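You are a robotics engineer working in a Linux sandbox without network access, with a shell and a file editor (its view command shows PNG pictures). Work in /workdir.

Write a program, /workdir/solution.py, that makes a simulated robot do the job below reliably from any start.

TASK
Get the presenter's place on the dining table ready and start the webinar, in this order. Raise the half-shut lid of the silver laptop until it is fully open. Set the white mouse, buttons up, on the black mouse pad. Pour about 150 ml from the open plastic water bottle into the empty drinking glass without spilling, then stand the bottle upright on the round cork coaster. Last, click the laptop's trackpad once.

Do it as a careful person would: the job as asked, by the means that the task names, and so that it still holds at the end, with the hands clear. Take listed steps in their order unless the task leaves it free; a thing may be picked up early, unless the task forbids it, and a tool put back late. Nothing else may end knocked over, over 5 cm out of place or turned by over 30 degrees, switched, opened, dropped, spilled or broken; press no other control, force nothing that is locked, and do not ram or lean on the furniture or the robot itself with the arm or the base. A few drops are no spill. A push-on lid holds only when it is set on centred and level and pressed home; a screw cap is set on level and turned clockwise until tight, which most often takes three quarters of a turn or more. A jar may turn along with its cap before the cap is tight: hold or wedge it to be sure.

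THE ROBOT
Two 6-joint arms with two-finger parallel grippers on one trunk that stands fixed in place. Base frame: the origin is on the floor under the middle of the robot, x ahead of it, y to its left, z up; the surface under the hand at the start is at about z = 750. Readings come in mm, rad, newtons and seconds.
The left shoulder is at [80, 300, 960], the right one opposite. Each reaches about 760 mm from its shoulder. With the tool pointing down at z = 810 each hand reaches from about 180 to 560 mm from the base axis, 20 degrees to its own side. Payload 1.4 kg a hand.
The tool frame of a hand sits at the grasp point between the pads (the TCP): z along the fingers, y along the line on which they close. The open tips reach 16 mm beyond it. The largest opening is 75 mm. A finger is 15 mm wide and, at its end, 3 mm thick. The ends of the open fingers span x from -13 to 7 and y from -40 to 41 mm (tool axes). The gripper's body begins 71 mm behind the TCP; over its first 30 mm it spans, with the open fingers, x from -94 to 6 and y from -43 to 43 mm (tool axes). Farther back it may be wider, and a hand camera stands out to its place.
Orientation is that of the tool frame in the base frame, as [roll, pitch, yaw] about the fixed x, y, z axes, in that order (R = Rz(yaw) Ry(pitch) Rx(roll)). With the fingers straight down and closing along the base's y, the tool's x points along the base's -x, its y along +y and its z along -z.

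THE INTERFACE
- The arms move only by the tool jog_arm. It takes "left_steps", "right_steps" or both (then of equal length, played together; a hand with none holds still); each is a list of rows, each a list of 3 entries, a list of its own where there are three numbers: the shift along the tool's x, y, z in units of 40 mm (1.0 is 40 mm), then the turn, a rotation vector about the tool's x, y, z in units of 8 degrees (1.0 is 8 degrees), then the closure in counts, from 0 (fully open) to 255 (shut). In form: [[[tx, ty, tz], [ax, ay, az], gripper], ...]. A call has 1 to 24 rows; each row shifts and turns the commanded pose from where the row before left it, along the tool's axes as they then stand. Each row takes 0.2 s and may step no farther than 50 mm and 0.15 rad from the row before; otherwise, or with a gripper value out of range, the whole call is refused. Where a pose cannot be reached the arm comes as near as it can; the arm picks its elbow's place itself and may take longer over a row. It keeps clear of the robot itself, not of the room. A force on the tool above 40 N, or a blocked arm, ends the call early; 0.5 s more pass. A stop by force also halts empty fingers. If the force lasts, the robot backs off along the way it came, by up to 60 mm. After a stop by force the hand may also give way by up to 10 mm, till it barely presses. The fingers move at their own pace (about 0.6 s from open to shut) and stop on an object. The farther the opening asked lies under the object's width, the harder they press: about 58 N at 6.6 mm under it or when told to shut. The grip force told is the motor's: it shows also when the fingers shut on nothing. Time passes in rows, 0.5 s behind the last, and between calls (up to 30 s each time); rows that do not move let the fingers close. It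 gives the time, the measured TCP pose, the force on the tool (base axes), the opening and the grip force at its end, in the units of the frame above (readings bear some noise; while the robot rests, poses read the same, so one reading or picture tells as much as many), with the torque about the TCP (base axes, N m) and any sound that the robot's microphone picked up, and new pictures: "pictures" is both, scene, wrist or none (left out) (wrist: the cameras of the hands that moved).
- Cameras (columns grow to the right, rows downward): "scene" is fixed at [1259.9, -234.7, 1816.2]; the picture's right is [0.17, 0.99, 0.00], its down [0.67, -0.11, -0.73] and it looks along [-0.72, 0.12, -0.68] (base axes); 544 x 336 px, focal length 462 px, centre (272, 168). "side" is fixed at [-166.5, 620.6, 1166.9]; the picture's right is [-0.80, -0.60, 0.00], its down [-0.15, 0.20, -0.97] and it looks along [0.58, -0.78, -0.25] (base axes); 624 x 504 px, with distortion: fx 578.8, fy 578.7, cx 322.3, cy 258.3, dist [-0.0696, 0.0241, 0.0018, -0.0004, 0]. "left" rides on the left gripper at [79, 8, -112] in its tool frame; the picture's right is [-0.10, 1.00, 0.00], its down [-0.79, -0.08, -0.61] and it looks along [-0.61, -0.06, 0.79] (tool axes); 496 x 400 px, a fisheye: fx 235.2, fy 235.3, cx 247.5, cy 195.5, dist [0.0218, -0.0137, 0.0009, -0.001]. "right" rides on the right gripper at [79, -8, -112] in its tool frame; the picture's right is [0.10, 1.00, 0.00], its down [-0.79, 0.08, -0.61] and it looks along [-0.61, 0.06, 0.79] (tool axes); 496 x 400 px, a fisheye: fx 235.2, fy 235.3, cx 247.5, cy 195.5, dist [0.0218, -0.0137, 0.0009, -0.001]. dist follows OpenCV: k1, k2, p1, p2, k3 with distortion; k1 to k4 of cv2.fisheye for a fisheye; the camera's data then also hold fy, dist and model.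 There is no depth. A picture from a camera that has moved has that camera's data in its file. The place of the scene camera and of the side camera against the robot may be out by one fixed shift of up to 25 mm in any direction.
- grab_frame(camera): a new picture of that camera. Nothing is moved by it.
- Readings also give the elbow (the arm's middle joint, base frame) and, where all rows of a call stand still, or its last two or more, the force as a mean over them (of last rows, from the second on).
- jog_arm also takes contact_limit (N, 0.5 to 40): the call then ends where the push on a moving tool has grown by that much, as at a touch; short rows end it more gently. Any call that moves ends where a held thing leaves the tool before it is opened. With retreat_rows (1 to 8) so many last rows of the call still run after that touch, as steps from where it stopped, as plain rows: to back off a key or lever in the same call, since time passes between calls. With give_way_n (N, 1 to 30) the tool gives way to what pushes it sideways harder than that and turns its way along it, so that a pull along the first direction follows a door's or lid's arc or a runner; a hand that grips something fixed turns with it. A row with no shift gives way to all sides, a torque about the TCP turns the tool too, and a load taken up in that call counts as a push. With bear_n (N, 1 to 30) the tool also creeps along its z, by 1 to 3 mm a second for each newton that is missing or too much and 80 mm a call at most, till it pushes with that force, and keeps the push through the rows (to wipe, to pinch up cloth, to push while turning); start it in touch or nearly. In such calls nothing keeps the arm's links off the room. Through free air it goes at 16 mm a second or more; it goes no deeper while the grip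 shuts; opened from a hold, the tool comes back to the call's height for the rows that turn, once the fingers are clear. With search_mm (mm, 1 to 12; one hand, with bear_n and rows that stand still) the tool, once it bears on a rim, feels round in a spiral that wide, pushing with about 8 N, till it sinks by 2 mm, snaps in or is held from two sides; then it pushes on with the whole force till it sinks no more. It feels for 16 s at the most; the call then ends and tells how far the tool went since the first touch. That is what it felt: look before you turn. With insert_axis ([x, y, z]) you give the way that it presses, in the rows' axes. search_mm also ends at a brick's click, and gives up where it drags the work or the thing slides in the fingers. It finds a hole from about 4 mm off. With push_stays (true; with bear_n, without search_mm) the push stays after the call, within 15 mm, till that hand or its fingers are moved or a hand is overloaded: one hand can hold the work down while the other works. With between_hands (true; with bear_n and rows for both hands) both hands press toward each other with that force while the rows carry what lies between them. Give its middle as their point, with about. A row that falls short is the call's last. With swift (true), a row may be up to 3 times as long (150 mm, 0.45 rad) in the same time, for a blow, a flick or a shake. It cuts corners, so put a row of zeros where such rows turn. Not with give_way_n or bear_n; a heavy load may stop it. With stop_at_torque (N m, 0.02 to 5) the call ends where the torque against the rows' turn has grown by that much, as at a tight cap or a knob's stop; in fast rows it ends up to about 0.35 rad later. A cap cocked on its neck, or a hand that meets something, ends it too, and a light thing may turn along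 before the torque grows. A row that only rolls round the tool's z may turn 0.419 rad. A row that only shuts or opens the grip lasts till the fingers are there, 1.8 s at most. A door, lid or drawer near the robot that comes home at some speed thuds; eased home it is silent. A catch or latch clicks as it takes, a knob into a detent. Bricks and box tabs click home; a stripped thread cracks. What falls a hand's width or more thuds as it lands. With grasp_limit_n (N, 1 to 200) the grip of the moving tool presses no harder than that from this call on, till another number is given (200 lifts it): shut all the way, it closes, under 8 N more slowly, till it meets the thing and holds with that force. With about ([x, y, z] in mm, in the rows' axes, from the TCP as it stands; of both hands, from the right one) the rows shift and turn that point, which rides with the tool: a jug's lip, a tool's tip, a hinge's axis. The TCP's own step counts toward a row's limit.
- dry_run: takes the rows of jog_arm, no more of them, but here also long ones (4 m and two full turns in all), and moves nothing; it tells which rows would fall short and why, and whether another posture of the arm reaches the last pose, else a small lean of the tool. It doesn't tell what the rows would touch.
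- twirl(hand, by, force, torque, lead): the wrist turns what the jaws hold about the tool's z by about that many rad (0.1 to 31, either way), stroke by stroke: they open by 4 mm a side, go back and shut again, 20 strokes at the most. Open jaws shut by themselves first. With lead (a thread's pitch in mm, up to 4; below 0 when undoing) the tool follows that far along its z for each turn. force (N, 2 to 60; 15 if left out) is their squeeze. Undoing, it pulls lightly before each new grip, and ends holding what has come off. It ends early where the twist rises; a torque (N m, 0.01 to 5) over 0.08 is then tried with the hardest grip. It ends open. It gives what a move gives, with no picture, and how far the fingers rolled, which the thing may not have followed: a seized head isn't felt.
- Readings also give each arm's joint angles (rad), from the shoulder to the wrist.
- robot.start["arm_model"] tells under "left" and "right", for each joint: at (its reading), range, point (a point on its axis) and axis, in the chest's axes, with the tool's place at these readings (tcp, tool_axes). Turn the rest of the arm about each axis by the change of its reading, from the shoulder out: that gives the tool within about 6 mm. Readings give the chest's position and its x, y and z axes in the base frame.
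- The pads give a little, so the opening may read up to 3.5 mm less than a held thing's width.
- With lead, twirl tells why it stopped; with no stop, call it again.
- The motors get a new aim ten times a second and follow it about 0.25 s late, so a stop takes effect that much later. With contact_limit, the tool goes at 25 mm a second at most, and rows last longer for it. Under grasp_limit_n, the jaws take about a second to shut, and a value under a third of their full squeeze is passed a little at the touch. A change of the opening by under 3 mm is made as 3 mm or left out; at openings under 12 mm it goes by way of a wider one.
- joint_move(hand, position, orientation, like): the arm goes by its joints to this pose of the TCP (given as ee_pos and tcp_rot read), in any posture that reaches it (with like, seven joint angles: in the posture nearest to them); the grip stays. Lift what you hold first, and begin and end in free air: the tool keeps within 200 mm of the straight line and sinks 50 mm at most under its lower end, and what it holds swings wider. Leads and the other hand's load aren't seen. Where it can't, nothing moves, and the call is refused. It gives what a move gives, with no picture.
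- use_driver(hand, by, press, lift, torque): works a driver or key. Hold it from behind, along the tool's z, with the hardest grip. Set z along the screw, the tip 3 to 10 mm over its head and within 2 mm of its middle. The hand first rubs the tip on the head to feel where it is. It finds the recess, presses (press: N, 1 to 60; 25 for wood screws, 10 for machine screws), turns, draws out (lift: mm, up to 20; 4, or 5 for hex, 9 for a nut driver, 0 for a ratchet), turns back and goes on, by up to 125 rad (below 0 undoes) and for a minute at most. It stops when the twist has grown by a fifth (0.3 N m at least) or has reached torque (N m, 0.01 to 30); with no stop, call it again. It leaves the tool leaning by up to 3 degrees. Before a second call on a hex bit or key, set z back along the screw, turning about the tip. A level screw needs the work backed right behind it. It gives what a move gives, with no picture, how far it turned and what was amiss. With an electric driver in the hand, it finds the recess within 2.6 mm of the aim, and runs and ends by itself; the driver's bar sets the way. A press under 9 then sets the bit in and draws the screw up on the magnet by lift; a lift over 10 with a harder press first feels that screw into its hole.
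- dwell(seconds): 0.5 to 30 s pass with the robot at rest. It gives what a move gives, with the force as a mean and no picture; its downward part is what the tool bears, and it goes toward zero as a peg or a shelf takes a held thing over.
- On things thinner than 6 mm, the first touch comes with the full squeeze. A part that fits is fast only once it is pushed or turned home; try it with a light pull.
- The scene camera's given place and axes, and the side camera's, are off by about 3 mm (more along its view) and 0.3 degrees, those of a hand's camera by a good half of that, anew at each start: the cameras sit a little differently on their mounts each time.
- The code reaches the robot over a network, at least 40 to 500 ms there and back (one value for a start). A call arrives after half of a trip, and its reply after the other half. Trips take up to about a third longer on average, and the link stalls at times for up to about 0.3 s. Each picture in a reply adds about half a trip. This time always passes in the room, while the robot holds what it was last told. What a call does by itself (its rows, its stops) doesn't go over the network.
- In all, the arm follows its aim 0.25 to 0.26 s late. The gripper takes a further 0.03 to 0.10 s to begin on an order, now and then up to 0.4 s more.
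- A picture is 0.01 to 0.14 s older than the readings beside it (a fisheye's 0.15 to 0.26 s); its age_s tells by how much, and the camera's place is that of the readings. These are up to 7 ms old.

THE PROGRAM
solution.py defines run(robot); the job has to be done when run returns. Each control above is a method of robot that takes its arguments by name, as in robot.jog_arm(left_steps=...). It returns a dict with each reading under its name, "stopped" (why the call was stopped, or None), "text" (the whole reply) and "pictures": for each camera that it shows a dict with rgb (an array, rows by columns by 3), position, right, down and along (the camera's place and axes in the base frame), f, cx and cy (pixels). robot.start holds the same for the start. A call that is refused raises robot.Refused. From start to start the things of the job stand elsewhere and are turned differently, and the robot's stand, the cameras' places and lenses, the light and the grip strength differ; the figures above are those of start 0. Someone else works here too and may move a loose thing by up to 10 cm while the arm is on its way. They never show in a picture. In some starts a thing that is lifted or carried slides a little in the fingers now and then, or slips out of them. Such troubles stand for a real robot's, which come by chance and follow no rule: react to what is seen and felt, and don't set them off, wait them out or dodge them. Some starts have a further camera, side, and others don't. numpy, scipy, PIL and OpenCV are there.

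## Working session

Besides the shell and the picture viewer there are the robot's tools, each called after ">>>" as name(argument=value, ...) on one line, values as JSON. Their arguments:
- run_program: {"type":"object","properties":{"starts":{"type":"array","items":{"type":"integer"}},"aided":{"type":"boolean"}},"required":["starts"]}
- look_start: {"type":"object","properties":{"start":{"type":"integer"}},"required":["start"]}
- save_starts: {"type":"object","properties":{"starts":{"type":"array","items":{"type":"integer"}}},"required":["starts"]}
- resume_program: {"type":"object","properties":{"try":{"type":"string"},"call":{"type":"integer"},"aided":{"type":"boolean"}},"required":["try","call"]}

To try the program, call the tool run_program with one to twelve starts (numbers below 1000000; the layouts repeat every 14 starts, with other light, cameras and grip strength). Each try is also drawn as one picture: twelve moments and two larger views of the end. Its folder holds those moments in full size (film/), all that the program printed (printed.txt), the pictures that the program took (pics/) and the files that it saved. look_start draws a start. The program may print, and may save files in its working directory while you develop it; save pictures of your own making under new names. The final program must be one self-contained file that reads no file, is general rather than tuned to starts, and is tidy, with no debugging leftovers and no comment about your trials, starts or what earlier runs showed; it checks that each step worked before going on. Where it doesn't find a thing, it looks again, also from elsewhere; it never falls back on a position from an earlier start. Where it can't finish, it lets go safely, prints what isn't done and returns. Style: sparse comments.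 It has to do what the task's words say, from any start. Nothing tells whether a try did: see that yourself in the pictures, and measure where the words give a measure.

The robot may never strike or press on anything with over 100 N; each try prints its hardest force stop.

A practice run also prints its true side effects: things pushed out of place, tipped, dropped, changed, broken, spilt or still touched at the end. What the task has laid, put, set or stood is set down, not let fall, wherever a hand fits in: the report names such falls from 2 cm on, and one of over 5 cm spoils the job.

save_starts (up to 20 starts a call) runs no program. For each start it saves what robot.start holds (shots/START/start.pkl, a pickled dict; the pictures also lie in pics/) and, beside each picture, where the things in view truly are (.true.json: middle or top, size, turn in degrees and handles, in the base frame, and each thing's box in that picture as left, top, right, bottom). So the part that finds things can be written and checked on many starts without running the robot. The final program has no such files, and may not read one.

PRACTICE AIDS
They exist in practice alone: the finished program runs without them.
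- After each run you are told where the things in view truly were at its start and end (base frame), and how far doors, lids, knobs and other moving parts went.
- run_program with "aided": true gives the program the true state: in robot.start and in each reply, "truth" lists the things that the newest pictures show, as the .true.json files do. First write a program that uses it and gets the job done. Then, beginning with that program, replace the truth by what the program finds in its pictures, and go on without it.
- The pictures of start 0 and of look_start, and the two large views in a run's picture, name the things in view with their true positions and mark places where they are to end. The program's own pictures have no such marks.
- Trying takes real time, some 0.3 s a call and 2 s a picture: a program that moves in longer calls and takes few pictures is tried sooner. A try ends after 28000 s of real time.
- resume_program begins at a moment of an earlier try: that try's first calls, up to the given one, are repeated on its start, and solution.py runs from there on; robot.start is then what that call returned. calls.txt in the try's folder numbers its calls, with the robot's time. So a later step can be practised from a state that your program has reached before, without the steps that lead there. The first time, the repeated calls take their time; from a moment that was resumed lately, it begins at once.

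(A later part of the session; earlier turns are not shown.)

>>> run_program(starts=[43,44,46,56,59,61,64,66], aided=true)

```text
start 43: the program ran to its end; ended at 374 s after 301 calls; force stops 0; side effects: none; picture: runs/025_start43/film.png
truly, at the start (base frame, mm): laptop lid middle [626.0, 288.0, 847.0], turned to 44.8 degrees (shut 0.0, open 105.0); computer mouse middle [474.0, -14.0, 764.0], turned 156.0 degrees; mouse pad middle [370.0, 160.0, 762.0], turned 45.0 degrees; water bottle middle [735.0, 30.0, 856.0], turned 84.0 degrees; drinking glass middle [614.0, -158.0, 805.0], turned 171.0 degrees; cork coaster middle [758.0, -232.0, 753.0], turned 105.0 degrees; trackpad middle [596.0, 396.0, 765.0], slid to -0.0 (shut 0.0, open 1.0); right arrow key middle [489.0, 298.0, 764.0], slid to -0.0 (shut 0.0, open 2.0); right shift key middle [505.0, 282.0, 764.0], slid to -0.0 (shut 0.0, open 2.0); down arrow key middle [507.0, 303.0, 764.0], slid to -0.0 (shut 0.0, open 2.0); enter key middle [506.0, 262.0, 764.0], slid to -0.0 (shut 0.0, open 2.0); backslash key middle [504.0, 242.0, 764.0], slid to -0.0 (shut 0.0, open 2.0); up arrow key middle [526.0, 308.0, 764.0], slid to -0.0 (shut 0.0, open 2.0); delete key middle [514.0, 225.0, 764.0], slid to -0.0 (shut 0.0, open 2.0); right bracket key middle [523.0, 247.0, 764.0], slid to -0.0 (shut 0.0, open 2.0); quote key middle [531.0, 270.0, 764.0], slid to -0.0 (shut 0.0, open 2.0)
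truly, at the end (base frame, mm): laptop lid middle [656.0, 177.0, 869.0], turned to 106.8 degrees (shut 0.0, open 105.0); computer mouse middle [376.0, 146.0, 768.0], turned 136.0 degrees; mouse pad middle [370.0, 160.0, 762.0], turned 45.0 degrees; water bottle middle [753.0, -236.0, 862.0], turned 79.0 degrees; drinking glass middle [614.0, -158.0, 805.0], turned 171.0 degrees; cork coaster middle [758.0, -232.0, 753.0], turned 105.0 degrees; trackpad middle [597.0, 395.0, 766.0], slid to -0.0 (shut 0.0, open 1.0); right mouse button middle [347.0, 138.0, 771.0], slid to -0.0 (shut 0.0, open 1.0); left mouse button middle [369.0, 116.0, 771.0], slid to -0.0 (shut 0.0, open 1.0); right arrow key middle [490.0, 296.0, 765.0], slid to -0.0 (shut 0.0, open 2.0); down arrow key middle [508.0, 302.0, 765.0], slid to -0.0 (shut 0.0, open 2.0); right shift key middle [506.0, 281.0, 765.0], slid to -0.0 (shut 0.0, open 2.0); enter key middle [507.0, 261.0, 765.0], slid to -0.0 (shut 0.0, open 2.0); backslash key middle [505.0, 241.0, 765.0], slid to -0.0 (shut 0.0, open 2.0); up arrow key middle [527.0, 307.0, 765.0], slid to -0.0 (shut 0.0, open 2.0); delete key middle [515.0, 224.0, 765.0], slid to -0.0 (shut 0.0, open 2.0)
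truly, parts that move: laptop lid turns from 0 (shut) to 105 (open) degrees: 44.8 at the start, 44.8 to 106.8 on the way, 106.8 at the end; trackpad slides from 0 (shut) to 1 (open) mm: -0 at the start, -0 to 1 on the way, -0 at the end; right arrow key slides from 0 (shut) to 2 (open) mm: -0 at the start, -0 to -0 on the way, -0 at the end; right shift key slides from 0 (shut) to 2 (open) mm: -0 at the start, -0 to -0 on the way, -0 at the end; down arrow key slides from 0 (shut) to 2 (open) mm: -0 at the start, -0 to -0 on the way, -0 at the end; enter key slides from 0 (shut) to 2 (open) mm: -0 at the start, -0 to -0 on the way, -0 at the end; backslash key slides from 0 (shut) to 2 (open) mm: -0 at the start, -0 to -0 on the way, -0 at the end; up arrow key slides from 0 (shut) to 2 (open) mm: -0 at the start, -0 to -0 on the way, -0 at the end
All done, with about 145 ml in the glass.

start 44: the program ran to its end; ended at 348 s after 309 calls; force stops 0; side effects: none; picture: runs/025_start44/film.png
truly, at the start (base frame, mm): laptop lid middle [546.0, 161.0, 847.0], turned to 44.8 degrees (shut 0.0, open 105.0); computer mouse middle [240.0, 8.0, 764.0], turned 126.0 degrees; mouse pad middle [274.0, 252.0, 762.0], turned 0.0 degrees; water bottle middle [451.0, -99.0, 856.0], turned 70.0 degrees; drinking glass middle [242.0, -152.0, 805.0], turned -115.0 degrees; cork coaster middle [348.0, -339.0, 753.0], turned 43.0 degrees; trackpad middle [601.0, 259.0, 765.0], slid to -0.0 (shut 0.0, open 1.0); lid middle [500.0, -350.0, 756.0], turned 0.0 degrees; backslash key middle [428.0, 215.0, 764.0], slid to -0.0 (shut 0.0, open 2.0); right arrow key middle [456.0, 265.0, 764.0], slid to -0.0 (shut 0.0, open 2.0); enter key middle [443.0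, 228.0, 764.0], slid to -0.0 (shut 0.0, open 2.0); right shift key middle [457.0, 242.0, 764.0], slid to -0.0 (shut 0.0, open 2.0); down arrow key middle [473.0, 255.0, 764.0], slid to -0.0 (shut 0.0, open 2.0); quote key middle [466.0, 215.0, 764.0], slid to -0.0 (shut 0.0, open 2.0); up arrow key middle [489.0, 246.0, 764.0], slid to -0.0 (shut 0.0, open 2.0); slash key middle [484.0, 227.0, 764.0], slid to -0.0 (shut 0.0, open 2.0)
truly, at the end (base frame, mm): laptop lid middle [489.0, 60.0, 869.0], turned to 107.3 degrees (shut 0.0, open 105.0); computer mouse middle [269.0, 236.0, 768.0], turned 105.0 degrees; mouse pad middle [274.0, 252.0, 762.0], turned 0.0 degrees; water bottle middle [348.0, -337.0, 862.0], turned 18.0 degrees; drinking glass middle [242.0, -152.0, 805.0], turned -115.0 degrees; cork coaster middle [348.0, -339.0, 753.0], turned 43.0 degrees; trackpad middle [601.0, 257.0, 766.0], slid to -0.0 (shut 0.0, open 1.0); right mouse button middle [240.0, 244.0, 771.0], slid to -0.0 (shut 0.0, open 1.0); left mouse button middle [249.0, 214.0, 771.0], slid to -0.0 (shut 0.0, open 1.0); power key middle [410.0, 182.0, 765.0], slid to -0.0 (shut 0.0, open 2.0); delete key middle [422.0, 195.0, 765.0], slid to -0.0 (shut 0.0, open 2.0); enter key middle [443.0, 227.0, 765.0], slid to -0.0 (shut 0.0, open 2.0); right shift key middle [457.0, 241.0, 765.0], slid to -0.0 (shut 0.0, open 2.0); louder key middle [427.0, 172.0, 765.0], slid to -0.0 (shut 0.0, open 2.0); equals key middle [443.0, 183.0, 765.0], slid to -0.0 (shut 0.0, open 2.0); quieter key middle [444.0, 162.0, 765.0], slid to -0.0 (shut 0.0, open 2.0)
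truly, parts that move: laptop lid turns from 0 (shut) to 105 (open) degrees: 44.8 at the start, 44.8 to 107.3 on the way, 107.3 at the end; trackpad slides from 0 (shut) to 1 (open) mm: -0 at the start, -0 to 1 on the way, -0 at the end; backslash key slides from 0 (shut) to 2 (open) mm: -0 at the start, -0 to -0 on the way, -0 at the end; right arrow key slides from 0 (shut) to 2 (open) mm: -0 at the start, -0 to -0 on the way, -0 at the end; enter key slides from 0 (shut) to 2 (open) mm: -0 at the start, -0 to -0 on the way, -0 at the end; right shift key slides from 0 (shut) to 2 (open) mm: -0 at the start, -0 to -0 on the way, -0 at the end; down arrow key slides from 0 (shut) to 2 (open) mm: -0 at the start, -0 to -0 on the way, -0 at the end; quote key slides from 0 (shut) to 2 (open) mm: -0 at the start, -0 to -0 on the way, -0 at the end
All done, with about 144 ml in the glass.

start 46: the program ran to its end; ended at 442 s after 297 calls; force stops 0; side effects: none; picture: runs/025_start46/film.png
truly, at the start (base frame, mm): laptop lid middle [646.0, 111.0, 847.0], turned to 44.8 degrees (shut 0.0, open 105.0); computer mouse middle [326.0, -26.0, 764.0], turned -59.0 degrees; mouse pad middle [374.0, 202.0, 762.0], turned 0.0 degrees; water bottle middle [532.0, -190.0, 856.0], turned 126.0 degrees; drinking glass middle [340.0, -179.0, 805.0], turned 161.0 degrees; cork coaster middle [349.0, -312.0, 753.0], turned 30.0 degrees; trackpad middle [701.0, 209.0, 765.0], slid to -0.0 (shut 0.0, open 1.0); right arrow key middle [556.0, 215.0, 764.0], slid to -0.0 (shut 0.0, open 2.0); delete key middle [523.0, 145.0, 764.0], slid to -0.0 (shut 0.0, open 2.0); lid middle [600.0, -400.0, 756.0], turned 0.0 degrees; right mouse button middle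 [356.0, -26.0, 767.0], slid to -0.0 (shut 0.0, open 1.0); mouse wheel middle [348.0, -13.0, 768.0], turned to 0.0 degrees (shut 0.0, open 360.0); left mouse button middle [340.0, 1.0, 767.0], slid to -0.0 (shut 0.0, open 1.0); laptop middle [667.0, 149.0, 758.0], turned 151.0 degrees; slide clicker middle [600.0, -550.0, 759.0], turned 0.0 degrees; clicker back button middle [606.0, -550.0, 768.0], slid to -0.0 (shut 0.0, open 2.0)
truly, at the end (base frame, mm): laptop lid middle [587.0, 7.0, 868.0], turned to 109.0 degrees (shut 0.0, open 105.0); computer mouse middle [371.0, 186.0, 768.0], turned 104.0 degrees; mouse pad middle [374.0, 202.0, 762.0], turned 0.0 degrees; water bottle middle [355.0, -309.0, 862.0], turned 140.0 degrees; drinking glass middle [340.0, -179.0, 805.0], turned 161.0 degrees; cork coaster middle [349.0, -312.0, 753.0], turned 30.0 degrees; trackpad middle [701.0, 207.0, 766.0], slid to -0.0 (shut 0.0, open 1.0); right mouse button middle [343.0, 195.0, 771.0], slid to -0.0 (shut 0.0, open 1.0); left mouse button middle [350.0, 165.0, 771.0], slid to -0.0 (shut 0.0, open 1.0); backslash key middle [527.0, 163.0, 765.0], slid to -0.0 (shut 0.0, open 2.0); right arrow key middle [556.0, 213.0, 765.0], slid to -0.0 (shut 0.0, open 2.0); delete key middle [522.0, 144.0, 765.0], slid to -0.0 (shut 0.0, open 2.0); enter key middle [543.0, 176.0, 765.0], slid to -0.0 (shut 0.0, open 2.0); right shift key middle [557.0, 191.0, 765.0], slid to -0.0 (shut 0.0, open 2.0); right bracket key middle [544.0, 154.0, 765.0], slid to -0.0 (shut 0.0, open 2.0); down arrow key middle [572.0, 204.0, 765.0], slid to -0.0 (shut 0.0, open 2.0)
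truly, parts that move: laptop lid turns from 0 (shut) to 105 (open) degrees: 44.8 at the start, 44.8 to 109 on the way, 109 at the end; trackpad slides from 0 (shut) to 1 (open) mm: -0 at the start, -0 to -0 on the way, -0 at the end; right arrow key slides from 0 (shut) to 2 (open) mm: -0 at the start, -0 to -0 on the way, -0 at the end; delete key slides from 0 (shut) to 2 (open) mm: -0 at the start, -0 to -0 on the way, -0 at the end; right mouse button slides from 0 (shut) to 1 (open) mm: -0 at the start, -0 to -0 on the way, -0 at the end; mouse wheel turns from 0 (shut) to 360 (open) degrees: 0 at the start, 0 to 0 on the way, 0 at the end; left mouse button slides from 0 (shut) to 1 (open) mm: -0 at the start, -0 to -0 on the way, -0 at the end; clicker back button slides from 0 (shut) to 2 (open) mm: -0 at the start, -0 to -0 on the way, -0 at the end
All done, with about 145 ml in the glass.

start 56: the program ran to its end; ended at 384 s after 297 calls; force stops 0; side effects: none; picture: runs/025_start56/film.png
truly, at the start (base frame, mm): laptop lid middle [596.0, 61.0, 847.0], turned to 44.8 degrees (shut 0.0, open 105.0); computer mouse middle [275.0, -55.0, 764.0], turned -47.0 degrees; mouse pad middle [324.0, 152.0, 762.0], turned 0.0 degrees; water bottle middle [566.0, -298.0, 856.0], turned -83.0 degrees; drinking glass middle [282.0, -175.0, 805.0], turned 102.0 degrees; cork coaster middle [371.0, -409.0, 753.0], turned -109.0 degrees; trackpad middle [651.0, 159.0, 765.0], slid to -0.0 (shut 0.0, open 1.0); enter key middle [493.0, 128.0, 764.0], slid to -0.0 (shut 0.0, open 2.0); backslash key middle [478.0, 115.0, 764.0], slid to -0.0 (shut 0.0, open 2.0); lid middle [550.0, -450.0, 756.0], turned 0.0 degrees; right bracket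 key middle [495.0, 105.0, 764.0], slid to -0.0 (shut 0.0, open 2.0); delete key middle [473.0, 95.0, 764.0], slid to -0.0 (shut 0.0, open 2.0); quote key middle [516.0, 115.0, 764.0], slid to -0.0 (shut 0.0, open 2.0); power key middle [460.0, 83.0, 764.0], slid to -0.0 (shut 0.0, open 2.0); left bracket key middle [511.0, 96.0, 764.0], slid to -0.0 (shut 0.0, open 2.0); equals key middle [494.0, 84.0, 764.0], slid to -0.0 (shut 0.0, open 2.0)
truly, at the end (base frame, mm): laptop lid middle [538.0, -41.0, 869.0], turned to 107.8 degrees (shut 0.0, open 105.0); computer mouse middle [318.0, 136.0, 768.0], turned -75.0 degrees; mouse pad middle [324.0, 152.0, 762.0], turned 0.0 degrees; water bottle middle [371.0, -412.0, 862.0], turned -54.0 degrees; drinking glass middle [282.0, -175.0, 805.0], turned 102.0 degrees; cork coaster middle [371.0, -409.0, 753.0], turned -109.0 degrees; trackpad middle [651.0, 157.0, 766.0], slid to -0.0 (shut 0.0, open 1.0); left mouse button middle [339.0, 158.0, 771.0], slid to -0.0 (shut 0.0, open 1.0); right mouse button middle [347.0, 127.0, 771.0], slid to -0.0 (shut 0.0, open 1.0); enter key middle [493.0, 126.0, 765.0], slid to -0.0 (shut 0.0, open 2.0); right shift key middle [507.0, 141.0, 765.0], slid to -0.0 (shut 0.0, open 2.0); delete key middle [472.0, 94.0, 765.0], slid to -0.0 (shut 0.0, open 2.0); lid middle [550.0, -450.0, 756.0], turned 0.0 degrees
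truly, parts that move: laptop lid turns from 0 (shut) to 105 (open) degrees: 44.8 at the start, 44.8 to 107.8 on the way, 107.8 at the end; trackpad slides from 0 (shut) to 1 (open) mm: -0 at the start, -0 to 1 on the way, -0 at the end; enter key slides from 0 (shut) to 2 (open) mm: -0 at the start, -0 to -0 on the way, -0 at the end; backslash key slides from 0 (shut) to 2 (open) mm: -0 at the start, -0 to -0 on the way, -0 at the end; right bracket key slides from 0 (shut) to 2 (open) mm: -0 at the start, -0 to -0 on the way, -0 at the end; delete key slides from 0 (shut) to 2 (open) mm: -0 at the start, -0 to -0 on the way, -0 at the end; quote key slides from 0 (shut) to 2 (open) mm: -0 at the start, -0 to -0 on the way, -0 at the end; power key slides from 0 (shut) to 2 (open) mm: -0 at the start, -0 to -0 on the way, -0 at the end
All done, with about 151 ml in the glass.

start 59: the program ran to its end; ended at 678 s after 461 calls; force stops 0; side effects: none; picture: runs/025_start59/film.png
truly, at the start (base frame, mm): laptop lid middle [596.0, 111.0, 846.0], turned to 44.4 degrees (shut 0.0, open 105.0); computer mouse middle [271.0, -9.0, 764.0], turned 160.0 degrees; mouse pad middle [324.0, 202.0, 762.0], turned 0.0 degrees; water bottle middle [470.0, -98.0, 856.0], turned 155.0 degrees; drinking glass middle [464.0, -214.0, 805.0], turned -171.0 degrees; cork coaster middle [412.0, -329.0, 753.0], turned 5.0 degrees; trackpad middle [651.0, 209.0, 765.0], slid to -0.0 (shut 0.0, open 1.0); right arrow key middle [506.0, 215.0, 764.0], slid to -0.0 (shut 0.0, open 2.0); right shift key middle [507.0, 192.0, 764.0], slid to -0.0 (shut 0.0, open 2.0); enter key middle [493.0, 178.0, 764.0], slid to -0.0 (shut 0.0, open 2.0); down arrow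 key middle [523.0, 205.0, 764.0], slid to -0.0 (shut 0.0, open 2.0); backslash key middle [478.0, 165.0, 764.0], slid to -0.0 (shut 0.0, open 2.0); delete key middle [473.0, 145.0, 764.0], slid to -0.0 (shut 0.0, open 2.0); right bracket key middle [495.0, 155.0, 764.0], slid to -0.0 (shut 0.0, open 2.0); up arrow key middle [539.0, 196.0, 764.0], slid to -0.0 (shut 0.0, open 2.0); quote key middle [516.0, 165.0, 764.0], slid to -0.0 (shut 0.0, open 2.0)
truly, at the end (base frame, mm): laptop lid middle [539.0, 11.0, 869.0], turned to 107.1 degrees (shut 0.0, open 105.0); computer mouse middle [320.0, 183.0, 768.0], turned -74.0 degrees; mouse pad middle [324.0, 202.0, 762.0], turned 0.0 degrees; water bottle middle [414.0, -330.0, 862.0], turned -157.0 degrees; drinking glass middle [464.0, -214.0, 805.0], turned -171.0 degrees; cork coaster middle [412.0, -329.0, 753.0], turned 5.0 degrees; trackpad middle [651.0, 207.0, 766.0], slid to -0.0 (shut 0.0, open 1.0); left mouse button middle [341.0, 205.0, 771.0], slid to -0.0 (shut 0.0, open 1.0); right mouse button middle [349.0, 175.0, 771.0], slid to -0.0 (shut 0.0, open 1.0); enter key middle [493.0, 177.0, 765.0], slid to -0.0 (shut 0.0, open 2.0); delete key middle [472.0, 145.0, 765.0], slid to -0.0 (shut 0.0, open 2.0); right shift key middle [507.0, 191.0, 765.0], slid to -0.0 (shut 0.0, open 2.0); lid middle [550.0, -400.0, 756.0], turned 0.0 degrees; slash key middle [534.0, 176.0, 765.0], slid to -0.0 (shut 0.0, open 2.0); quieter key middle [494.0, 113.0, 765.0], slid to -0.0 (shut 0.0, open 2.0); minus key middle [510.0, 123.0, 765.0], slid to -0.0 (shut 0.0, open 2.0)
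truly, parts that move: laptop lid turns from 0 (shut) to 105 (open) degrees: 44.4 at the start, 44.4 to 107.1 on the way, 107.1 at the end; trackpad slides from 0 (shut) to 1 (open) mm: -0 at the start, -0 to 1 on the way, -0 at the end; right arrow key slides from 0 (shut) to 2 (open) mm: -0 at the start, -0 to -0 on the way, -0 at the end; right shift key slides from 0 (shut) to 2 (open) mm: -0 at the start, -0 to -0 on the way, -0 at the end; enter key slides from 0 (shut) to 2 (open) mm: -0 at the start, -0 to -0 on the way, -0 at the end; down arrow key slides from 0 (shut) to 2 (open) mm: -0 at the start, -0 to -0 on the way, -0 at the end; backslash key slides from 0 (shut) to 2 (open) mm: -0 at the start, -0 to -0 on the way, -0 at the end; delete key slides from 0 (shut) to 2 (open) mm: -0 at the start, -0 to -0 on the way, -0 at the end
Trying anew to pour the water: the pad has moved
Trying anew to pour the water: the pad has moved
Trying anew to pour the water: the pad has moved
Trying anew to stand the bottle on the coaster: the pad has moved
Trying anew to click the trackpad: the pad has moved
Trying anew to click the trackpad: the pad has moved
Trying anew to click the trackpad: the pad has moved
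Trying anew to click the trackpad: the pad has moved
Trying anew to click the trackpad: the pad has moved
Trying anew to click the trackpad: the pad has moved
Trying anew to click the trackpad: the pad has moved
Trying anew to click the trackpad: the pad has moved
All done, with about 148 ml in the glass.

start 61: the program ran to its end; ended at 349 s after 302 calls; force stops 0; side effects: none; picture: runs/025_start61/film.png
truly, at the start (base frame, mm): laptop lid middle [646.0, 111.0, 847.0], turned to 44.8 degrees (shut 0.0, open 105.0); computer mouse middle [334.0, -76.0, 764.0], turned 81.0 degrees; mouse pad middle [374.0, 202.0, 762.0], turned 0.0 degrees; water bottle middle [526.0, -135.0, 856.0], turned -86.0 degrees; drinking glass middle [353.0, -187.0, 805.0], turned -109.0 degrees; cork coaster middle [422.0, -397.0, 753.0], turned 100.0 degrees; trackpad middle [701.0, 209.0, 765.0], slid to -0.0 (shut 0.0, open 1.0); right arrow key middle [556.0, 215.0, 764.0], slid to -0.0 (shut 0.0, open 2.0); delete key middle [523.0, 145.0, 764.0], slid to -0.0 (shut 0.0, open 2.0); down arrow key middle [573.0, 205.0, 764.0], slid to -0.0 (shut 0.0, open 2.0); lid middle [600.0, -400.0, 756.0], turned 0.0 degrees; left mouse button middle [306.0, -87.0, 767.0], slid to -0.0 (shut 0.0, open 1.0); mouse wheel middle [309.0, -72.0, 768.0], turned to 0.0 degrees (shut 0.0, open 360.0); right mouse button middle [311.0, -56.0, 767.0], slid to -0.0 (shut 0.0, open 1.0); laptop middle [667.0, 149.0, 758.0], turned 151.0 degrees; slide clicker middle [600.0, -550.0, 759.0], turned 0.0 degrees
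truly, at the end (base frame, mm): laptop lid middle [588.0, 10.0, 869.0], turned to 107.6 degrees (shut 0.0, open 105.0); computer mouse middle [365.0, 180.0, 768.0], turned 89.0 degrees; mouse pad middle [374.0, 202.0, 762.0], turned 0.0 degrees; water bottle middle [424.0, -397.0, 862.0], turned -111.0 degrees; drinking glass middle [353.0, -187.0, 805.0], turned -109.0 degrees; cork coaster middle [422.0, -397.0, 753.0], turned 100.0 degrees; trackpad middle [701.0, 207.0, 766.0], slid to -0.0 (shut 0.0, open 1.0); right mouse button middle [339.0, 197.0, 771.0], slid to -0.0 (shut 0.0, open 1.0); left mouse button middle [338.0, 165.0, 771.0], slid to -0.0 (shut 0.0, open 1.0); right arrow key middle [556.0, 213.0, 765.0], slid to -0.0 (shut 0.0, open 2.0); delete key middle [522.0, 144.0, 765.0], slid to -0.0 (shut 0.0, open 2.0); enter key middle [543.0, 177.0, 765.0], slid to -0.0 (shut 0.0, open 2.0); right shift key middle [557.0, 191.0, 765.0], slid to -0.0 (shut 0.0, open 2.0); down arrow key middle [572.0, 204.0, 765.0], slid to -0.0 (shut 0.0, open 2.0); equals key middle [543.0, 132.0, 765.0], slid to -0.0 (shut 0.0, open 2.0); quote key middle [566.0, 163.0, 765.0], slid to -0.0 (shut 0.0, open 2.0)
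truly, parts that move: laptop lid turns from 0 (shut) to 105 (open) degrees: 44.8 at the start, 44.8 to 107.6 on the way, 107.6 at the end; trackpad slides from 0 (shut) to 1 (open) mm: -0 at the start, -0 to 1 on the way, -0 at the end; right arrow key slides from 0 (shut) to 2 (open) mm: -0 at the start, -0 to -0 on the way, -0 at the end; delete key slides from 0 (shut) to 2 (open) mm: -0 at the start, -0 to -0 on the way, -0 at the end; down arrow key slides from 0 (shut) to 2 (open) mm: -0 at the start, -0 to -0 on the way, -0 at the end; left mouse button slides from 0 (shut) to 1 (open) mm: -0 at the start, -0 to -0 on the way, -0 at the end; mouse wheel turns from 0 (shut) to 360 (open) degrees: 0 at the start, 0 to 0 on the way, 0 at the end; right mouse button slides from 0 (shut) to 1 (open) mm: -0 at the start, -0 to -0 on the way, -0 at the end
All done, with about 145 ml in the glass.

start 64: the program ran to its end; ended at 338 s after 296 calls; force stops 0; side effects: none; picture: runs/025_start64/film.png
truly, at the start (base frame, mm): laptop lid middle [596.0, 111.0, 847.0], turned to 44.8 degrees (shut 0.0, open 105.0); computer mouse middle [268.0, 0.0, 764.0], turned 167.0 degrees; mouse pad middle [324.0, 202.0, 762.0], turned 0.0 degrees; water bottle middle [574.0, -183.0, 856.0], turned -166.0 degrees; drinking glass middle [406.0, -123.0, 805.0], turned 131.0 degrees; cork coaster middle [384.0, -264.0, 753.0], turned 116.0 degrees; trackpad middle [651.0, 209.0, 765.0], slid to -0.0 (shut 0.0, open 1.0); right arrow key middle [506.0, 215.0, 764.0], slid to -0.0 (shut 0.0, open 2.0); right shift key middle [507.0, 192.0, 764.0], slid to -0.0 (shut 0.0, open 2.0); enter key middle [493.0, 178.0, 764.0], slid to -0.0 (shut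 0.0, open 2.0); down arrow key middle [523.0, 205.0, 764.0], slid to -0.0 (shut 0.0, open 2.0); backslash key middle [478.0, 165.0, 764.0], slid to -0.0 (shut 0.0, open 2.0); delete key middle [473.0, 145.0, 764.0], slid to -0.0 (shut 0.0, open 2.0); right bracket key middle [495.0, 155.0, 764.0], slid to -0.0 (shut 0.0, open 2.0); up arrow key middle [539.0, 196.0, 764.0], slid to -0.0 (shut 0.0, open 2.0); slash key middle [534.0, 177.0, 764.0], slid to -0.0 (shut 0.0, open 2.0)
truly, at the end (base frame, mm): laptop lid middle [536.0, 7.0, 868.0], turned to 109.5 degrees (shut 0.0, open 105.0); computer mouse middle [319.0, 186.0, 768.0], turned -75.0 degrees; mouse pad middle [324.0, 202.0, 762.0], turned 0.0 degrees; water bottle middle [388.0, -267.0, 862.0], turned -132.0 degrees; drinking glass middle [406.0, -123.0, 805.0], turned 131.0 degrees; cork coaster middle [384.0, -264.0, 753.0], turned 116.0 degrees; trackpad middle [651.0, 207.0, 766.0], slid to -0.0 (shut 0.0, open 1.0); left mouse button middle [340.0, 207.0, 771.0], slid to -0.0 (shut 0.0, open 1.0); right mouse button middle [348.0, 177.0, 771.0], slid to -0.0 (shut 0.0, open 1.0); backslash key middle [477.0, 163.0, 765.0], slid to -0.0 (shut 0.0, open 2.0); right arrow key middle [506.0, 213.0, 765.0], slid to -0.0 (shut 0.0, open 2.0); enter key middle [493.0, 176.0, 765.0], slid to -0.0 (shut 0.0, open 2.0); delete key middle [472.0, 144.0, 765.0], slid to -0.0 (shut 0.0, open 2.0); right shift key middle [507.0, 191.0, 765.0], slid to -0.0 (shut 0.0, open 2.0); right bracket key middle [494.0, 154.0, 765.0], slid to -0.0 (shut 0.0, open 2.0); down arrow key middle [522.0, 204.0, 765.0], slid to -0.0 (shut 0.0, open 2.0)
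truly, parts that move: laptop lid turns from 0 (shut) to 105 (open) degrees: 44.8 at the start, 44.8 to 109.5 on the way, 109.5 at the end; trackpad slides from 0 (shut) to 1 (open) mm: -0 at the start, -0 to 1 on the way, -0 at the end; right arrow key slides from 0 (shut) to 2 (open) mm: -0 at the start, -0 to -0 on the way, -0 at the end; right shift key slides from 0 (shut) to 2 (open) mm: -0 at the start, -0 to -0 on the way, -0 at the end; enter key slides from 0 (shut) to 2 (open) mm: -0 at the start, -0 to -0 on the way, -0 at the end; down arrow key slides from 0 (shut) to 2 (open) mm: -0 at the start, -0 to -0 on the way, -0 at the end; backslash key slides from 0 (shut) to 2 (open) mm: -0 at the start, -0 to -0 on the way, -0 at the end; delete key slides from 0 (shut) to 2 (open) mm: -0 at the start, -0 to -0 on the way, -0 at the end
All done, with about 147 ml in the glass.

start 66: the program ran to its end; ended at 388 s after 286 calls; force stops 0; side effects: none; picture: runs/025_start66/film.png
truly, at the start (base frame, mm): laptop lid middle [596.0, 161.0, 847.0], turned to 44.8 degrees (shut 0.0, open 105.0); computer mouse middle [303.0, 6.0, 764.0], turned 23.0 degrees; mouse pad middle [324.0, 252.0, 762.0], turned 0.0 degrees; water bottle middle [543.0, -84.0, 856.0], turned -47.0 degrees; drinking glass middle [306.0, -156.0, 805.0], turned -18.0 degrees; cork coaster middle [447.0, -231.0, 753.0], turned 160.0 degrees; trackpad middle [651.0, 259.0, 765.0], slid to -0.0 (shut 0.0, open 1.0); right arrow key middle [506.0, 265.0, 764.0], slid to -0.0 (shut 0.0, open 2.0); enter key middle [493.0, 228.0, 764.0], slid to -0.0 (shut 0.0, open 2.0); right shift key middle [507.0, 242.0, 764.0], slid to -0.0 (shut 0.0, open 2.0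); down arrow key middle [523.0, 255.0, 764.0], slid to -0.0 (shut 0.0, open 2.0); up arrow key middle [539.0, 246.0, 764.0], slid to -0.0 (shut 0.0, open 2.0); slash key middle [534.0, 227.0, 764.0], slid to -0.0 (shut 0.0, open 2.0); lid middle [550.0, -350.0, 756.0], turned 0.0 degrees; left arrow key middle [556.0, 237.0, 764.0], slid to -0.0 (shut 0.0, open 2.0); period key middle [551.0, 217.0, 764.0], slid to -0.0 (shut 0.0, open 2.0)
truly, at the end (base frame, mm): laptop lid middle [539.0, 61.0, 869.0], turned to 107.2 degrees (shut 0.0, open 105.0); computer mouse middle [318.0, 234.0, 768.0], turned 45.0 degrees; mouse pad middle [324.0, 252.0, 762.0], turned 0.0 degrees; water bottle middle [445.0, -230.0, 862.0], turned -100.0 degrees; drinking glass middle [306.0, -156.0, 805.0], turned -18.0 degrees; cork coaster middle [447.0, -231.0, 753.0], turned 160.0 degrees; trackpad middle [651.0, 257.0, 766.0], slid to -0.0 (shut 0.0, open 1.0); mouse wheel middle [300.0, 252.0, 772.0], turned to 0.0 degrees (shut 0.0, open 360.0); right mouse button middle [311.0, 263.0, 771.0], slid to -0.0 (shut 0.0, open 1.0); left mouse button middle [289.0, 241.0, 771.0], slid to -0.0 (shut 0.0, open 1.0); backslash key middle [477.0, 214.0, 765.0], slid to -0.0 (shut 0.0, open 2.0); delete key middle [472.0, 195.0, 765.0], slid to -0.0 (shut 0.0, open 2.0); enter key middle [493.0, 227.0, 765.0], slid to -0.0 (shut 0.0, open 2.0); right arrow key middle [506.0, 264.0, 765.0], slid to -0.0 (shut 0.0, open 2.0); right shift key middle [507.0, 241.0, 765.0], slid to -0.0 (shut 0.0, open 2.0); right bracket key middle [494.0, 204.0, 765.0], slid to -0.0 (shut 0.0, open 2.0)
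truly, parts that move: laptop lid turns from 0 (shut) to 105 (open) degrees: 44.8 at the start, 44.8 to 107.2 on the way, 107.2 at the end; trackpad slides from 0 (shut) to 1 (open) mm: -0 at the start, -0 to 1 on the way, -0 at the end; right arrow key slides from 0 (shut) to 2 (open) mm: -0 at the start, -0 to -0 on the way, -0 at the end; enter key slides from 0 (shut) to 2 (open) mm: -0 at the start, -0 to -0 on the way, -0 at the end; right shift key slides from 0 (shut) to 2 (open) mm: -0 at the start, -0 to -0 on the way, -0 at the end; down arrow key slides from 0 (shut) to 2 (open) mm: -0 at the start, -0 to -0 on the way, -0 at the end; up arrow key slides from 0 (shut) to 2 (open) mm: -0 at the start, -0 to -0 on the way, -0 at the end; slash key slides from 0 (shut) to 2 (open) mm: -0 at the start, -0 to -0 on the way, -0 at the end
All done, with about 148 ml in the glass.
```

```bash
cd /workdir; cat /tmp/stress1.txt | grep -v resisted | cut -c1-220 | uniq -c | head -60; grep -h -E "HEARD|STOP" runs/025_*/trace.txt; cut -c1-170 runs/025_start59/trace.txt | grep -E "check|END|!!" | head -70
```

```text
      1 0 {'glass': array([45., 26.])} l l r0 [105. -45.] eye[-27. 247. 143.] cost 9 sc 19 l calls 97 checks 24 t 183 cpu 4 53 52 23 25 53 33 20 33 33 20 33 53 53
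      1 0 {'glass': array([ 58., -54.])} l l r0 [ 90. -45.] eye[-46. 240. 163.] cost 8 sc 18 l calls 98 checks 25 t 180 cpu 4 53 52 27 22 50 33 20 35 36 20 33 53 53
      1 0 {'pad': array([ 4., 80.])} l l r0 [ 90. -30.] eye[-115.  213.  157.] cost 2 sc 16 l calls 98 checks 26 t 187 cpu 7 53 52 27 23^19 53 33 23 28 28 25 33 53 53
      1 1 {'glass': array([-37.,  70.])} l r r1 [165. -90.] eye[-196.   85.  155.] cost 5 sc 18 l calls 97 checks 26 t 182 cpu 5 49 46 42 23 37 20 15 37 37 28 42 53 52
      1 1 {'glass': array([59., 34.])} l r r1 [ 90. -75.] eye[-176.  103.  153.] cost 13 sc 22 l calls 99 checks 28 t 184 cpu 4 49 46 53 23 37 20 22* 38 35 27 42 53 52
      1 1 {'mouse': array([ 49., -37.])} l r r1 [ 90. -75.] eye[-125.  198.  138.] cost 2 sc 22 l calls 97 checks 26 t 184 cpu 6 49 46 51 22 37 36 22 36 36 27 41 53 52
      1 2 {'glass': array([ 69., -39.])} l l r0 [105. -45.] eye[ 11. 243. 116.] cost 3 sc 18 l calls 100 checks 27 t 185 cpu 13 53 34 33 17*^124 48 33 20^20 37 35 20 19 53 52
      1 2 {'glass': array([  5., -65.])} l l l0 [225.  45.] eye[ -94. -210.  160.] cost 7 sc 20 l calls 97 checks 24 t 180 cpu 12 53 34 33 17*^124 48 33 20 34 34 20 31 53 52
      1 2 {'mouse': array([73., -3.])} l l l0 [240.  45.] eye[ -38. -199.  134.] cost 7 sc 20 l calls 101 checks 27 t 188 cpu 11 53 34 31 14*^17 53 33 20 32 32 20 33 53 52
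      1 3 {'glass': array([ 89., -26.])} l l r0 [ 90. -45.] eye[-86. 200. 127.] cost 9 sc 19 l calls 101 checks 27 t 191 cpu 8 53 53 36 23 50 33 20 37 38 20 33 53 53
      1 3 {'glass': array([-87.,   6.])} l l r0 [ 90. -45.] eye[ 65. 198. 110.] cost 3 sc 19 l calls 101 checks 28 t 193 cpu 30 53 53 36 23 50 33 15* 29 29 20 32 53 53
      1 3 {'coaster': array([-55.,  81.])} l l r0 [ 90. -45.] eye[-110.  190.  142.] cost 8 sc 19 l calls 104 checks 29 t 197 cpu 37 53 53 36 23 50 33 20 36 36 20 33 53 53
      1 4 {'glass': array([-49.,  28.])} l l l0 [240.  45.] eye[-112. -173.  165.] cost 7 sc 20 l calls 101 checks 28 t 187 cpu 21 53 53 34 22 50 33 20 42 42 20 33 53 53
      1 4 {'glass': array([82., 41.])} l l r0 [ 90. -45.] eye[-54. 206. 152.] cost 7 sc 19 l calls 98 checks 25 t 181 cpu 18 53 53 35 22 50 33 20 36 35 20 18 53 53
      1 4 {'coaster': array([ 42., -64.])} l l r0 [105. -45.] eye[ 19. 244. 121.] cost 3 sc 19 l calls 98 checks 26 t 179 cpu 11 53 53 35 22 50 33 20 32 32 20 33 53 53
      1 5 {'glass': array([78., 62.])} l l r2 [ 90. -30.] eye[-98. 207. 157.] cost 7 sc 18 l calls 97 checks 24 t 179 cpu 5 53 53 37 20 53 21 22* 36 39 28 35 53 53
      1 5 {'glass': array([60., -6.])} l l r0 [ 90. -45.] eye[-83. 191. 161.] cost 7 sc 20 l calls 97 checks 25 t 180 cpu 4 53 53 37 22 53 19 20 36 44 20 33 53 53
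      1 5 {'mouse': array([15., 85.])} l l r0 [105. -45.] eye[ 89. 194. 111.] cost 3 sc 19 l calls 96 checks 24 t 177 cpu 5 53 53 33 22 53 33 20 30 30 20 33 53 53
      1 6 {'glass': array([34., 39.])} l l r0 [105. -45.] eye[-138.  162.  161.] cost 12 sc 19 l calls 98 checks 23 t 190 cpu 6 53 52 41 23 46 33 20 35 38 20 20 53 53
      1 6 {'glass': array([65., 33.])} l l r0 [105. -45.] eye[-247.   97.  146.] cost 14 sc 19 l calls 98 checks 22 t 190 cpu 6 53 52 41 23 46 33 20 30 30 20 20 53 53
      1 6 {'coaster': array([-37.,  43.])} l l r0 [ 90. -45.] eye[-99. 199. 125.] cost 8 sc 20 l calls 100 checks 24 t 195 cpu 7 53 52 41 23 46 33 20 32 32 19 20 53 53
      1 7 {'glass': array([-69., -27.])} l l r0 [105. -45.] eye[-27. 250. 147.] cost 7 sc 20 l calls 95 checks 24 t 173 cpu 5 53 53 31 22 53 33 20 36 36 20 33 53 53
      1 7 {'glass': array([-83., -25.])} l l r0 [105. -45.] eye[-138.  170.  146.] cost 12 sc 20 l calls 96 checks 25 t 174 cpu 6 53 53 31 22* 53 33 20 31 31 20 33 53 53
      1 7 {'bottle': array([-52.,  12.])} l l r0 [ 90. -45.] eye[-116.  186.  150.] cost 8 sc 20 l calls 96 checks 24 t 174 cpu 6 53 53 36 22 53 33 20 36 38 20 33 53 53
      1 8 {'glass': array([55., 60.])} l l r0 [105. -45.] eye[-142.  186.  143.] cost 12 sc 20 l calls 98 checks 24 t 184 cpu 7 53 53 35 22 50 33 20 35 36 20 33 53 53
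      1 8 {'glass': array([-7., 67.])} l l r0 [105. -45.] eye[-96. 176. 161.] cost 12 sc 20 l calls 99 checks 25 t 187 cpu 8 53 53 35 23 50 33 20 28 28 20 33 53 53
      1 8 {'bottle': array([-53., -10.])} l l r0 [ 75. -30.] eye[-113.  196.  122.] cost 3 sc 16 l calls 97 checks 24 t 180 cpu 8 53 53 35 22 50 33 22 28 28 25 33 53 53
      1 9 {'glass': array([ 47., -79.])} l l r0 [ 90. -45.] eye[-113.  184.  141.] cost 7 sc 20 l calls 98 checks 26 t 181 cpu 5 53 53 30 23 53 30 20 38 36 20 32 53 53
      1 9 {'glass': array([-33., -58.])} l l r0 [105. -45.] eye[ 44. 232. 137.] cost 7 sc 19 l calls 97 checks 26 t 179 cpu 6 53 53 30 23 53 32 20 28 28 20 33 53 53
      1 9 {'coaster': array([-60., -46.])} l l r0 [105. -45.] eye[ 25. 236. 143.] cost 8 sc 20 l calls 97 checks 25 t 180 cpu 9 53 53 42 24 47 33 20 31 31 20 33 53 53
      1 10 {'glass': array([ 21., -73.])} l l l0 [210.  45.] eye[-168. -120.  152.] cost 6 sc 19 l calls 98 checks 26 t 178 cpu 11 53 53 35 22^18 50 33 20 29 29 20 28 53 53
      1 10 {'glass': array([83., 43.])} l l r0 [105. -45.] eye[-184.   98.  128.] cost 12 sc 20 l calls 96 checks 24 t 174 cpu 6 53 53 43 24 48 33 20 28 28 20 33 53 53
      1 10 {'coaster': array([-62., -37.])} l l l0 [240.  45.] eye[-134. -151.  155.] cost 6 sc 20 l calls 95 checks 24 t 174 cpu 6 53 53 36 22 43 33 20 32 32 20 19 53 53
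      1 11 {'glass': array([-54., -23.])} l l r0 [ 90. -45.] eye[-23. 242. 144.] cost 8 sc 18 l calls 100 checks 26 t 186 cpu 8 53 52 35 23 50 33 20 32 32 20 33 53 53
      1 11 {'glass': array([ 51., -65.])} l l r0 [ 75. -45.] eye[-57. 218. 129.] cost 8 sc 20 l calls 100 checks 26 t 189 cpu 10 53 52 35 23 50 19 20 40 36 20 33 53 53
      1 11 {'mouse': array([ 42., -36.])} l l r0 [ 90. -45.] eye[-85. 206. 125.] cost 8 sc 19 l calls 102 checks 26 t 194 cpu 12 53 52 31 22^18 35 33 20 30 30 20 33 53 53
      1 12 {'glass': array([ 71., -59.])} l l r0 [ 90. -45.] eye[ 46. 206. 147.] cost 3 sc 19 l calls 101 checks 28 t 189 cpu 6 53 53 38 22 43 33 20 36 38 20 32 53 53
      1 12 {'glass': array([ 66., -35.])} l l r0 [ 90. -45.] eye[ 60. 188. 144.] cost 3 sc 19 l calls 103 checks 29 t 193 cpu 9 53 53 38 22 43 33 20 33 33 20 32 53 53
      1 12 {'bottle': array([-37.,  51.])} l l r0 [105. -45.] eye[ -2. 250. 115.] cost 4 sc 18 l calls 95 checks 24 t 178 cpu 6 53 53 28 32 32 32 20 35 38 20 32 53 53
      1 13 {'glass': array([-80.,  -6.])} l l l0 [240.  45.] eye[ -87. -178.  161.] cost 6 sc 20 l calls 98 checks 26 t 182 cpu 8 53 53 31 22 50 33 20 34 34 20 33 53 53
      1 13 {'glass': array([-94., -33.])} l l l0 [255.  45.] eye[  46. -227.  123.] cost 5 sc 19 l calls 100 checks 28 t 187 cpu 7 53 53 31 23 50 33 20 53 53 20 33 53 53
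      1 13 {'mouse': array([56., 18.])} l l r0 [105. -45.] eye[-20. 258. 149.] cost 7 sc 19 l calls 95 checks 24 t 173 cpu 6 53 53 35 22 35 33 20 35 35 20 17 53 53
141 STOP stopped in row 10 (right hand): the arm was blocked; the commanded pose is now the measured one
143 STOP stopped in row 11 (right hand): the arm was blocked; the commanded pose is now the measured one
296 HEARD click
304 HEARD click
292 HEARD click
292 STOP stopped in row 11 (left hand): the arm was blocked (hand on something outside); the commanded pose i
292 HEARD click
456 HEARD click
297 HEARD click
291 HEARD click
281 HEARD click
36 check ('laptop',) lap -4,-2 43.9/44.4; bot -4,-2; gla -4,-2; mou -1,-0; coa -3,-0; pad 2,-2 [1s]
42 check ('laptop',) lap -4,-2 44.0/44.4; bot -4,-2; gla -4,-2; mou -1,-0; coa -3,-0; pad 2,-2 [1s]
50 check ('laptop',) lap -4,-2 43.9/44.4; bot -4,-2; gla -4,-2; mou -1,-0; coa -3,-0; pad 2,-2 [1s]
61 check ('laptop',) lap -5,-1 105.2/106.8; bot -4,-2; gla -4,-2; mou -1,-0; coa -3,-0; pad 2,-2 [1s]
67 check ('laptop',) lap -4,-1 106.0/107.1; bot -4,-2; gla -4,-2; mou -1,-0; coa -3,-0; pad 2,-2 [1s]
67 open_lid END t=116.0 [6s]
74 check ('mouse', 'pad') lap -4,-1 106.0/107.1; bot -4,-2; gla -4,-2; mou -2,-0; coa -3,-0; pad -1,-0 [1s]
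80 check ('mouse',) lap -4,-1 106.0/107.1; bot -4,-2; gla -4,-2; mou -2,0; coa -3,-0; pad -1,-0 [1s]
86 check ('mouse',) lap -4,-1 106.0/107.1; bot -4,-2; gla -4,-2; mou -2,0; coa -3,-0; pad -1,-0 [1s]
96 check ('pad',) lap -4,-1 106.0/107.1; bot -4,-2; gla -4,-2; coa -3,-0; pad 0,-1 [1s]
108 check ('mouse',) lap -4,-1 106.0/107.1; bot -4,-2; gla -4,-2; coa -3,-0; pad 0,-1; mou -3,-2 [1s]
108 move_mouse END t=184.2 [10s]
115 check ('glass', 'bottle') lap -4,-1 106.0/107.1; bot -4,-2; gla -4,-1; coa -3,-0; pad 0,-1; mou -3,-2 [1s]
121 check () lap -4,-1 106.0/107.1; bot -4,-2; gla -4,-1; coa -3,-0; pad 0,-1; mou -3,-2 [1s]
126 check () lap -4,-1 106.0/107.1; bot -4,-2; gla -4,-1; coa -3,-0; pad 0,-1; mou -3,-2 [1s]
131 check () lap -4,-1 106.0/107.1; bot -4,-2; gla -4,-1; coa -3,-0; pad 0,-1; mou -3,-2 [1s]
136 check ('bottle',) lap -4,-1 106.0/107.1; bot -4,-2; gla -4,-1; coa -3,-0; pad 0,-1; mou -3,-2 [1s]
144 check ('bottle',) lap -4,-1 106.0/107.1; bot -3,-2; gla -4,-1; coa -3,-0; pad 0,-1; mou -3,-2 [1s]
158 check () lap -4,-1 106.0/107.1; gla -4,-1; coa -3,-0; pad 0,-1; mou -3,-2 [1s]
165 check () lap -4,-1 106.0/107.1; gla -4,-1; coa -3,-0; pad 0,-1; mou -3,-2 [1s]
170 check ('glass',) lap -4,-1 106.0/107.1; gla -4,-1; coa -3,-0; pad 0,-1; mou -3,-2 [1s]
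175 check !! Again the pad has moved ('glass',) lap -4,-1 106.0/107.1; gla -4,-1; coa -3,-0; pad 9,8; mou -3,-2
177 pour !! Again the pad has moved 
184 check !! Again the pad has moved ('glass',) lap -4,-1 106.0/107.1; gla -4,-1; coa -3,-0; pad 2,-0; mou -3,-2
184 pour !! Again the pad has moved 
189 check ('glass',) lap -4,-1 106.0/107.1; gla -4,-1; coa -3,-0; pad 2,-0; mou -3,-2 [1s]
197 check () lap -4,-1 106.0/107.1; gla -4,-1; coa -3,-0; pad 2,-0; mou -3,-2 [1s]
202 check !! Again the pad has moved ('glass',) lap -4,-1 106.0/107.1; gla -4,-1; coa -3,-0; pad 9,9; mou -3,-2
202 pour !! Again the pad has moved 
209 check ('glass',) lap -4,-1 106.0/107.1; gla -5,-2; coa -3,-0; pad 9,9; mou -3,-2 [1s]
217 check () lap -4,-1 106.0/107.1; gla -5,-2; coa -3,-0; pad 9,9; mou -3,-2 [1s]
222 check () lap -4,-1 106.0/107.1; gla -5,-2; coa -3,-0; pad 9,9; mou -3,-2 [1s]
227 check ('glass',) lap -4,-1 106.0/107.1; gla -5,-1; coa -3,-0; pad 9,9; mou -3,-2 [1s]
232 check ('glass',) lap -4,-1 106.0/107.1; gla -5,-1; coa -3,-0; pad 9,9; mou -3,-2 [1s]
293 pour END t=431.1 [9s]
300 check ('coaster',) lap -4,-1 106.0/107.1; gla -5,-1; coa -3,-1; pad 9,9; mou -3,-2 [1s]
306 check () lap -4,-1 106.0/107.1; gla -5,-1; coa -3,-1; pad 9,9; mou -3,-2 [1s]
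318 check !! Again the pad has moved ('bottle',) lap -4,-1 106.0/107.1; gla -5,-1; coa -3,-1; pad 3,-0; mou -3,-2; bot -3,-1
318 stand_bottle !! Again the pad has moved 
325 check ('laptop',) lap -4,-1 105.8/107.1; gla -5,-1; coa -3,-1; pad 3,-0; mou -3,-2; bot -3,-1 [1s]
331 check ('laptop',) lap -5,-1 105.7/107.1; gla -5,-1; coa -3,-1; pad 3,-0; mou -3,-2; bot -3,-1 [1s]
339 check !! Again the pad has moved ('laptop',) lap -5,-1 105.7/107.1; gla -5,-1; coa -3,-1; pad 7,9; mou -3,-2; bot -3,-1
340 reach !! Again the pad has moved 
340 click !! Again the pad has moved 
347 check !! Again the pad has moved ('laptop',) lap -4,-1 105.8/107.1; gla -5,-1; coa -3,-1; pad 1,-1; mou -3,-2; bot -3,-1
347 click !! Again the pad has moved 
353 check ('laptop',) lap -4,-1 105.8/107.1; gla -5,-1; coa -3,-1; pad 1,-1; mou -3,-2; bot -3,-1 [1s]
359 check ('laptop',) lap -5,-1 105.7/107.1; gla -5,-1; coa -3,-1; pad 1,-1; mou -3,-2; bot -3,-1 [1s]
367 check !! Again the pad has moved ('laptop',) lap -5,-0 105.8/107.1; gla -5,-1; coa -3,-1; pad 7,9; mou -3,-2; bot -3,-1
368 reach !! Again the pad has moved 
368 click !! Again the pad has moved 
375 check !! Again the pad has moved ('laptop',) lap -4,-1 105.8/107.1; gla -5,-1; coa -3,-1; pad 2,-0; mou -3,-2; bot -3,-1
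375 click !! Again the pad has moved 
381 check ('laptop',) lap -4,-1 105.8/107.1; gla -5,-1; coa -3,-1; pad 2,-0; mou -3,-2; bot -3,-1 [1s]
387 check ('laptop',) lap -5,-1 105.7/107.1; gla -5,-1; coa -3,-1; pad 2,-0; mou -3,-2; bot -3,-1 [1s]
393 check !! Again the pad has moved ('laptop',) lap -4,-0 105.9/107.1; gla -5,-1; coa -3,-1; pad 7,10; mou -3,-2; bot -3,-1
394 reach !! Again the pad has moved 
394 click !! Again the pad has moved 
401 check !! Again the pad has moved ('laptop',) lap -4,-1 105.8/107.1; gla -5,-1; coa -3,-1; pad 2,-0; mou -3,-2; bot -3,-1
401 click !! Again the pad has moved 
407 check ('laptop',) lap -4,-1 105.8/107.1; gla -5,-1; coa -3,-1; pad 2,-0; mou -3,-2; bot -3,-1 [1s]
413 check ('laptop',) lap -5,-1 105.7/107.1; gla -5,-1; coa -3,-1; pad 2,-0; mou -3,-2; bot -3,-1 [1s]
419 check !! Again the pad has moved ('laptop',) lap -4,-0 105.9/107.1; gla -5,-1; coa -3,-1; pad 7,9; mou -3,-2; bot -3,-1
420 reach !! Again the pad has moved 
420 click !! Again the pad has moved 
427 check !! Again the pad has moved ('laptop',) lap -4,-1 105.9/107.1; gla -5,-1; coa -3,-1; pad 1,-1; mou -3,-2; bot -3,-1
427 click !! Again the pad has moved 
433 check ('laptop',) lap -4,-0 105.9/107.1; gla -5,-1; coa -3,-1; pad 1,-1; mou -3,-2; bot -3,-1 [1s]
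439 check ('laptop',) lap -4,-0 105.8/107.1; gla -5,-1; coa -3,-1; pad 1,-1; mou -3,-2; bot -3,-1 [1s]
447 check ('laptop',) lap -4,-1 105.8/107.1; gla -5,-1; coa -3,-1; pad 1,-1; mou -3,-2; bot -3,-1 [1s]
```

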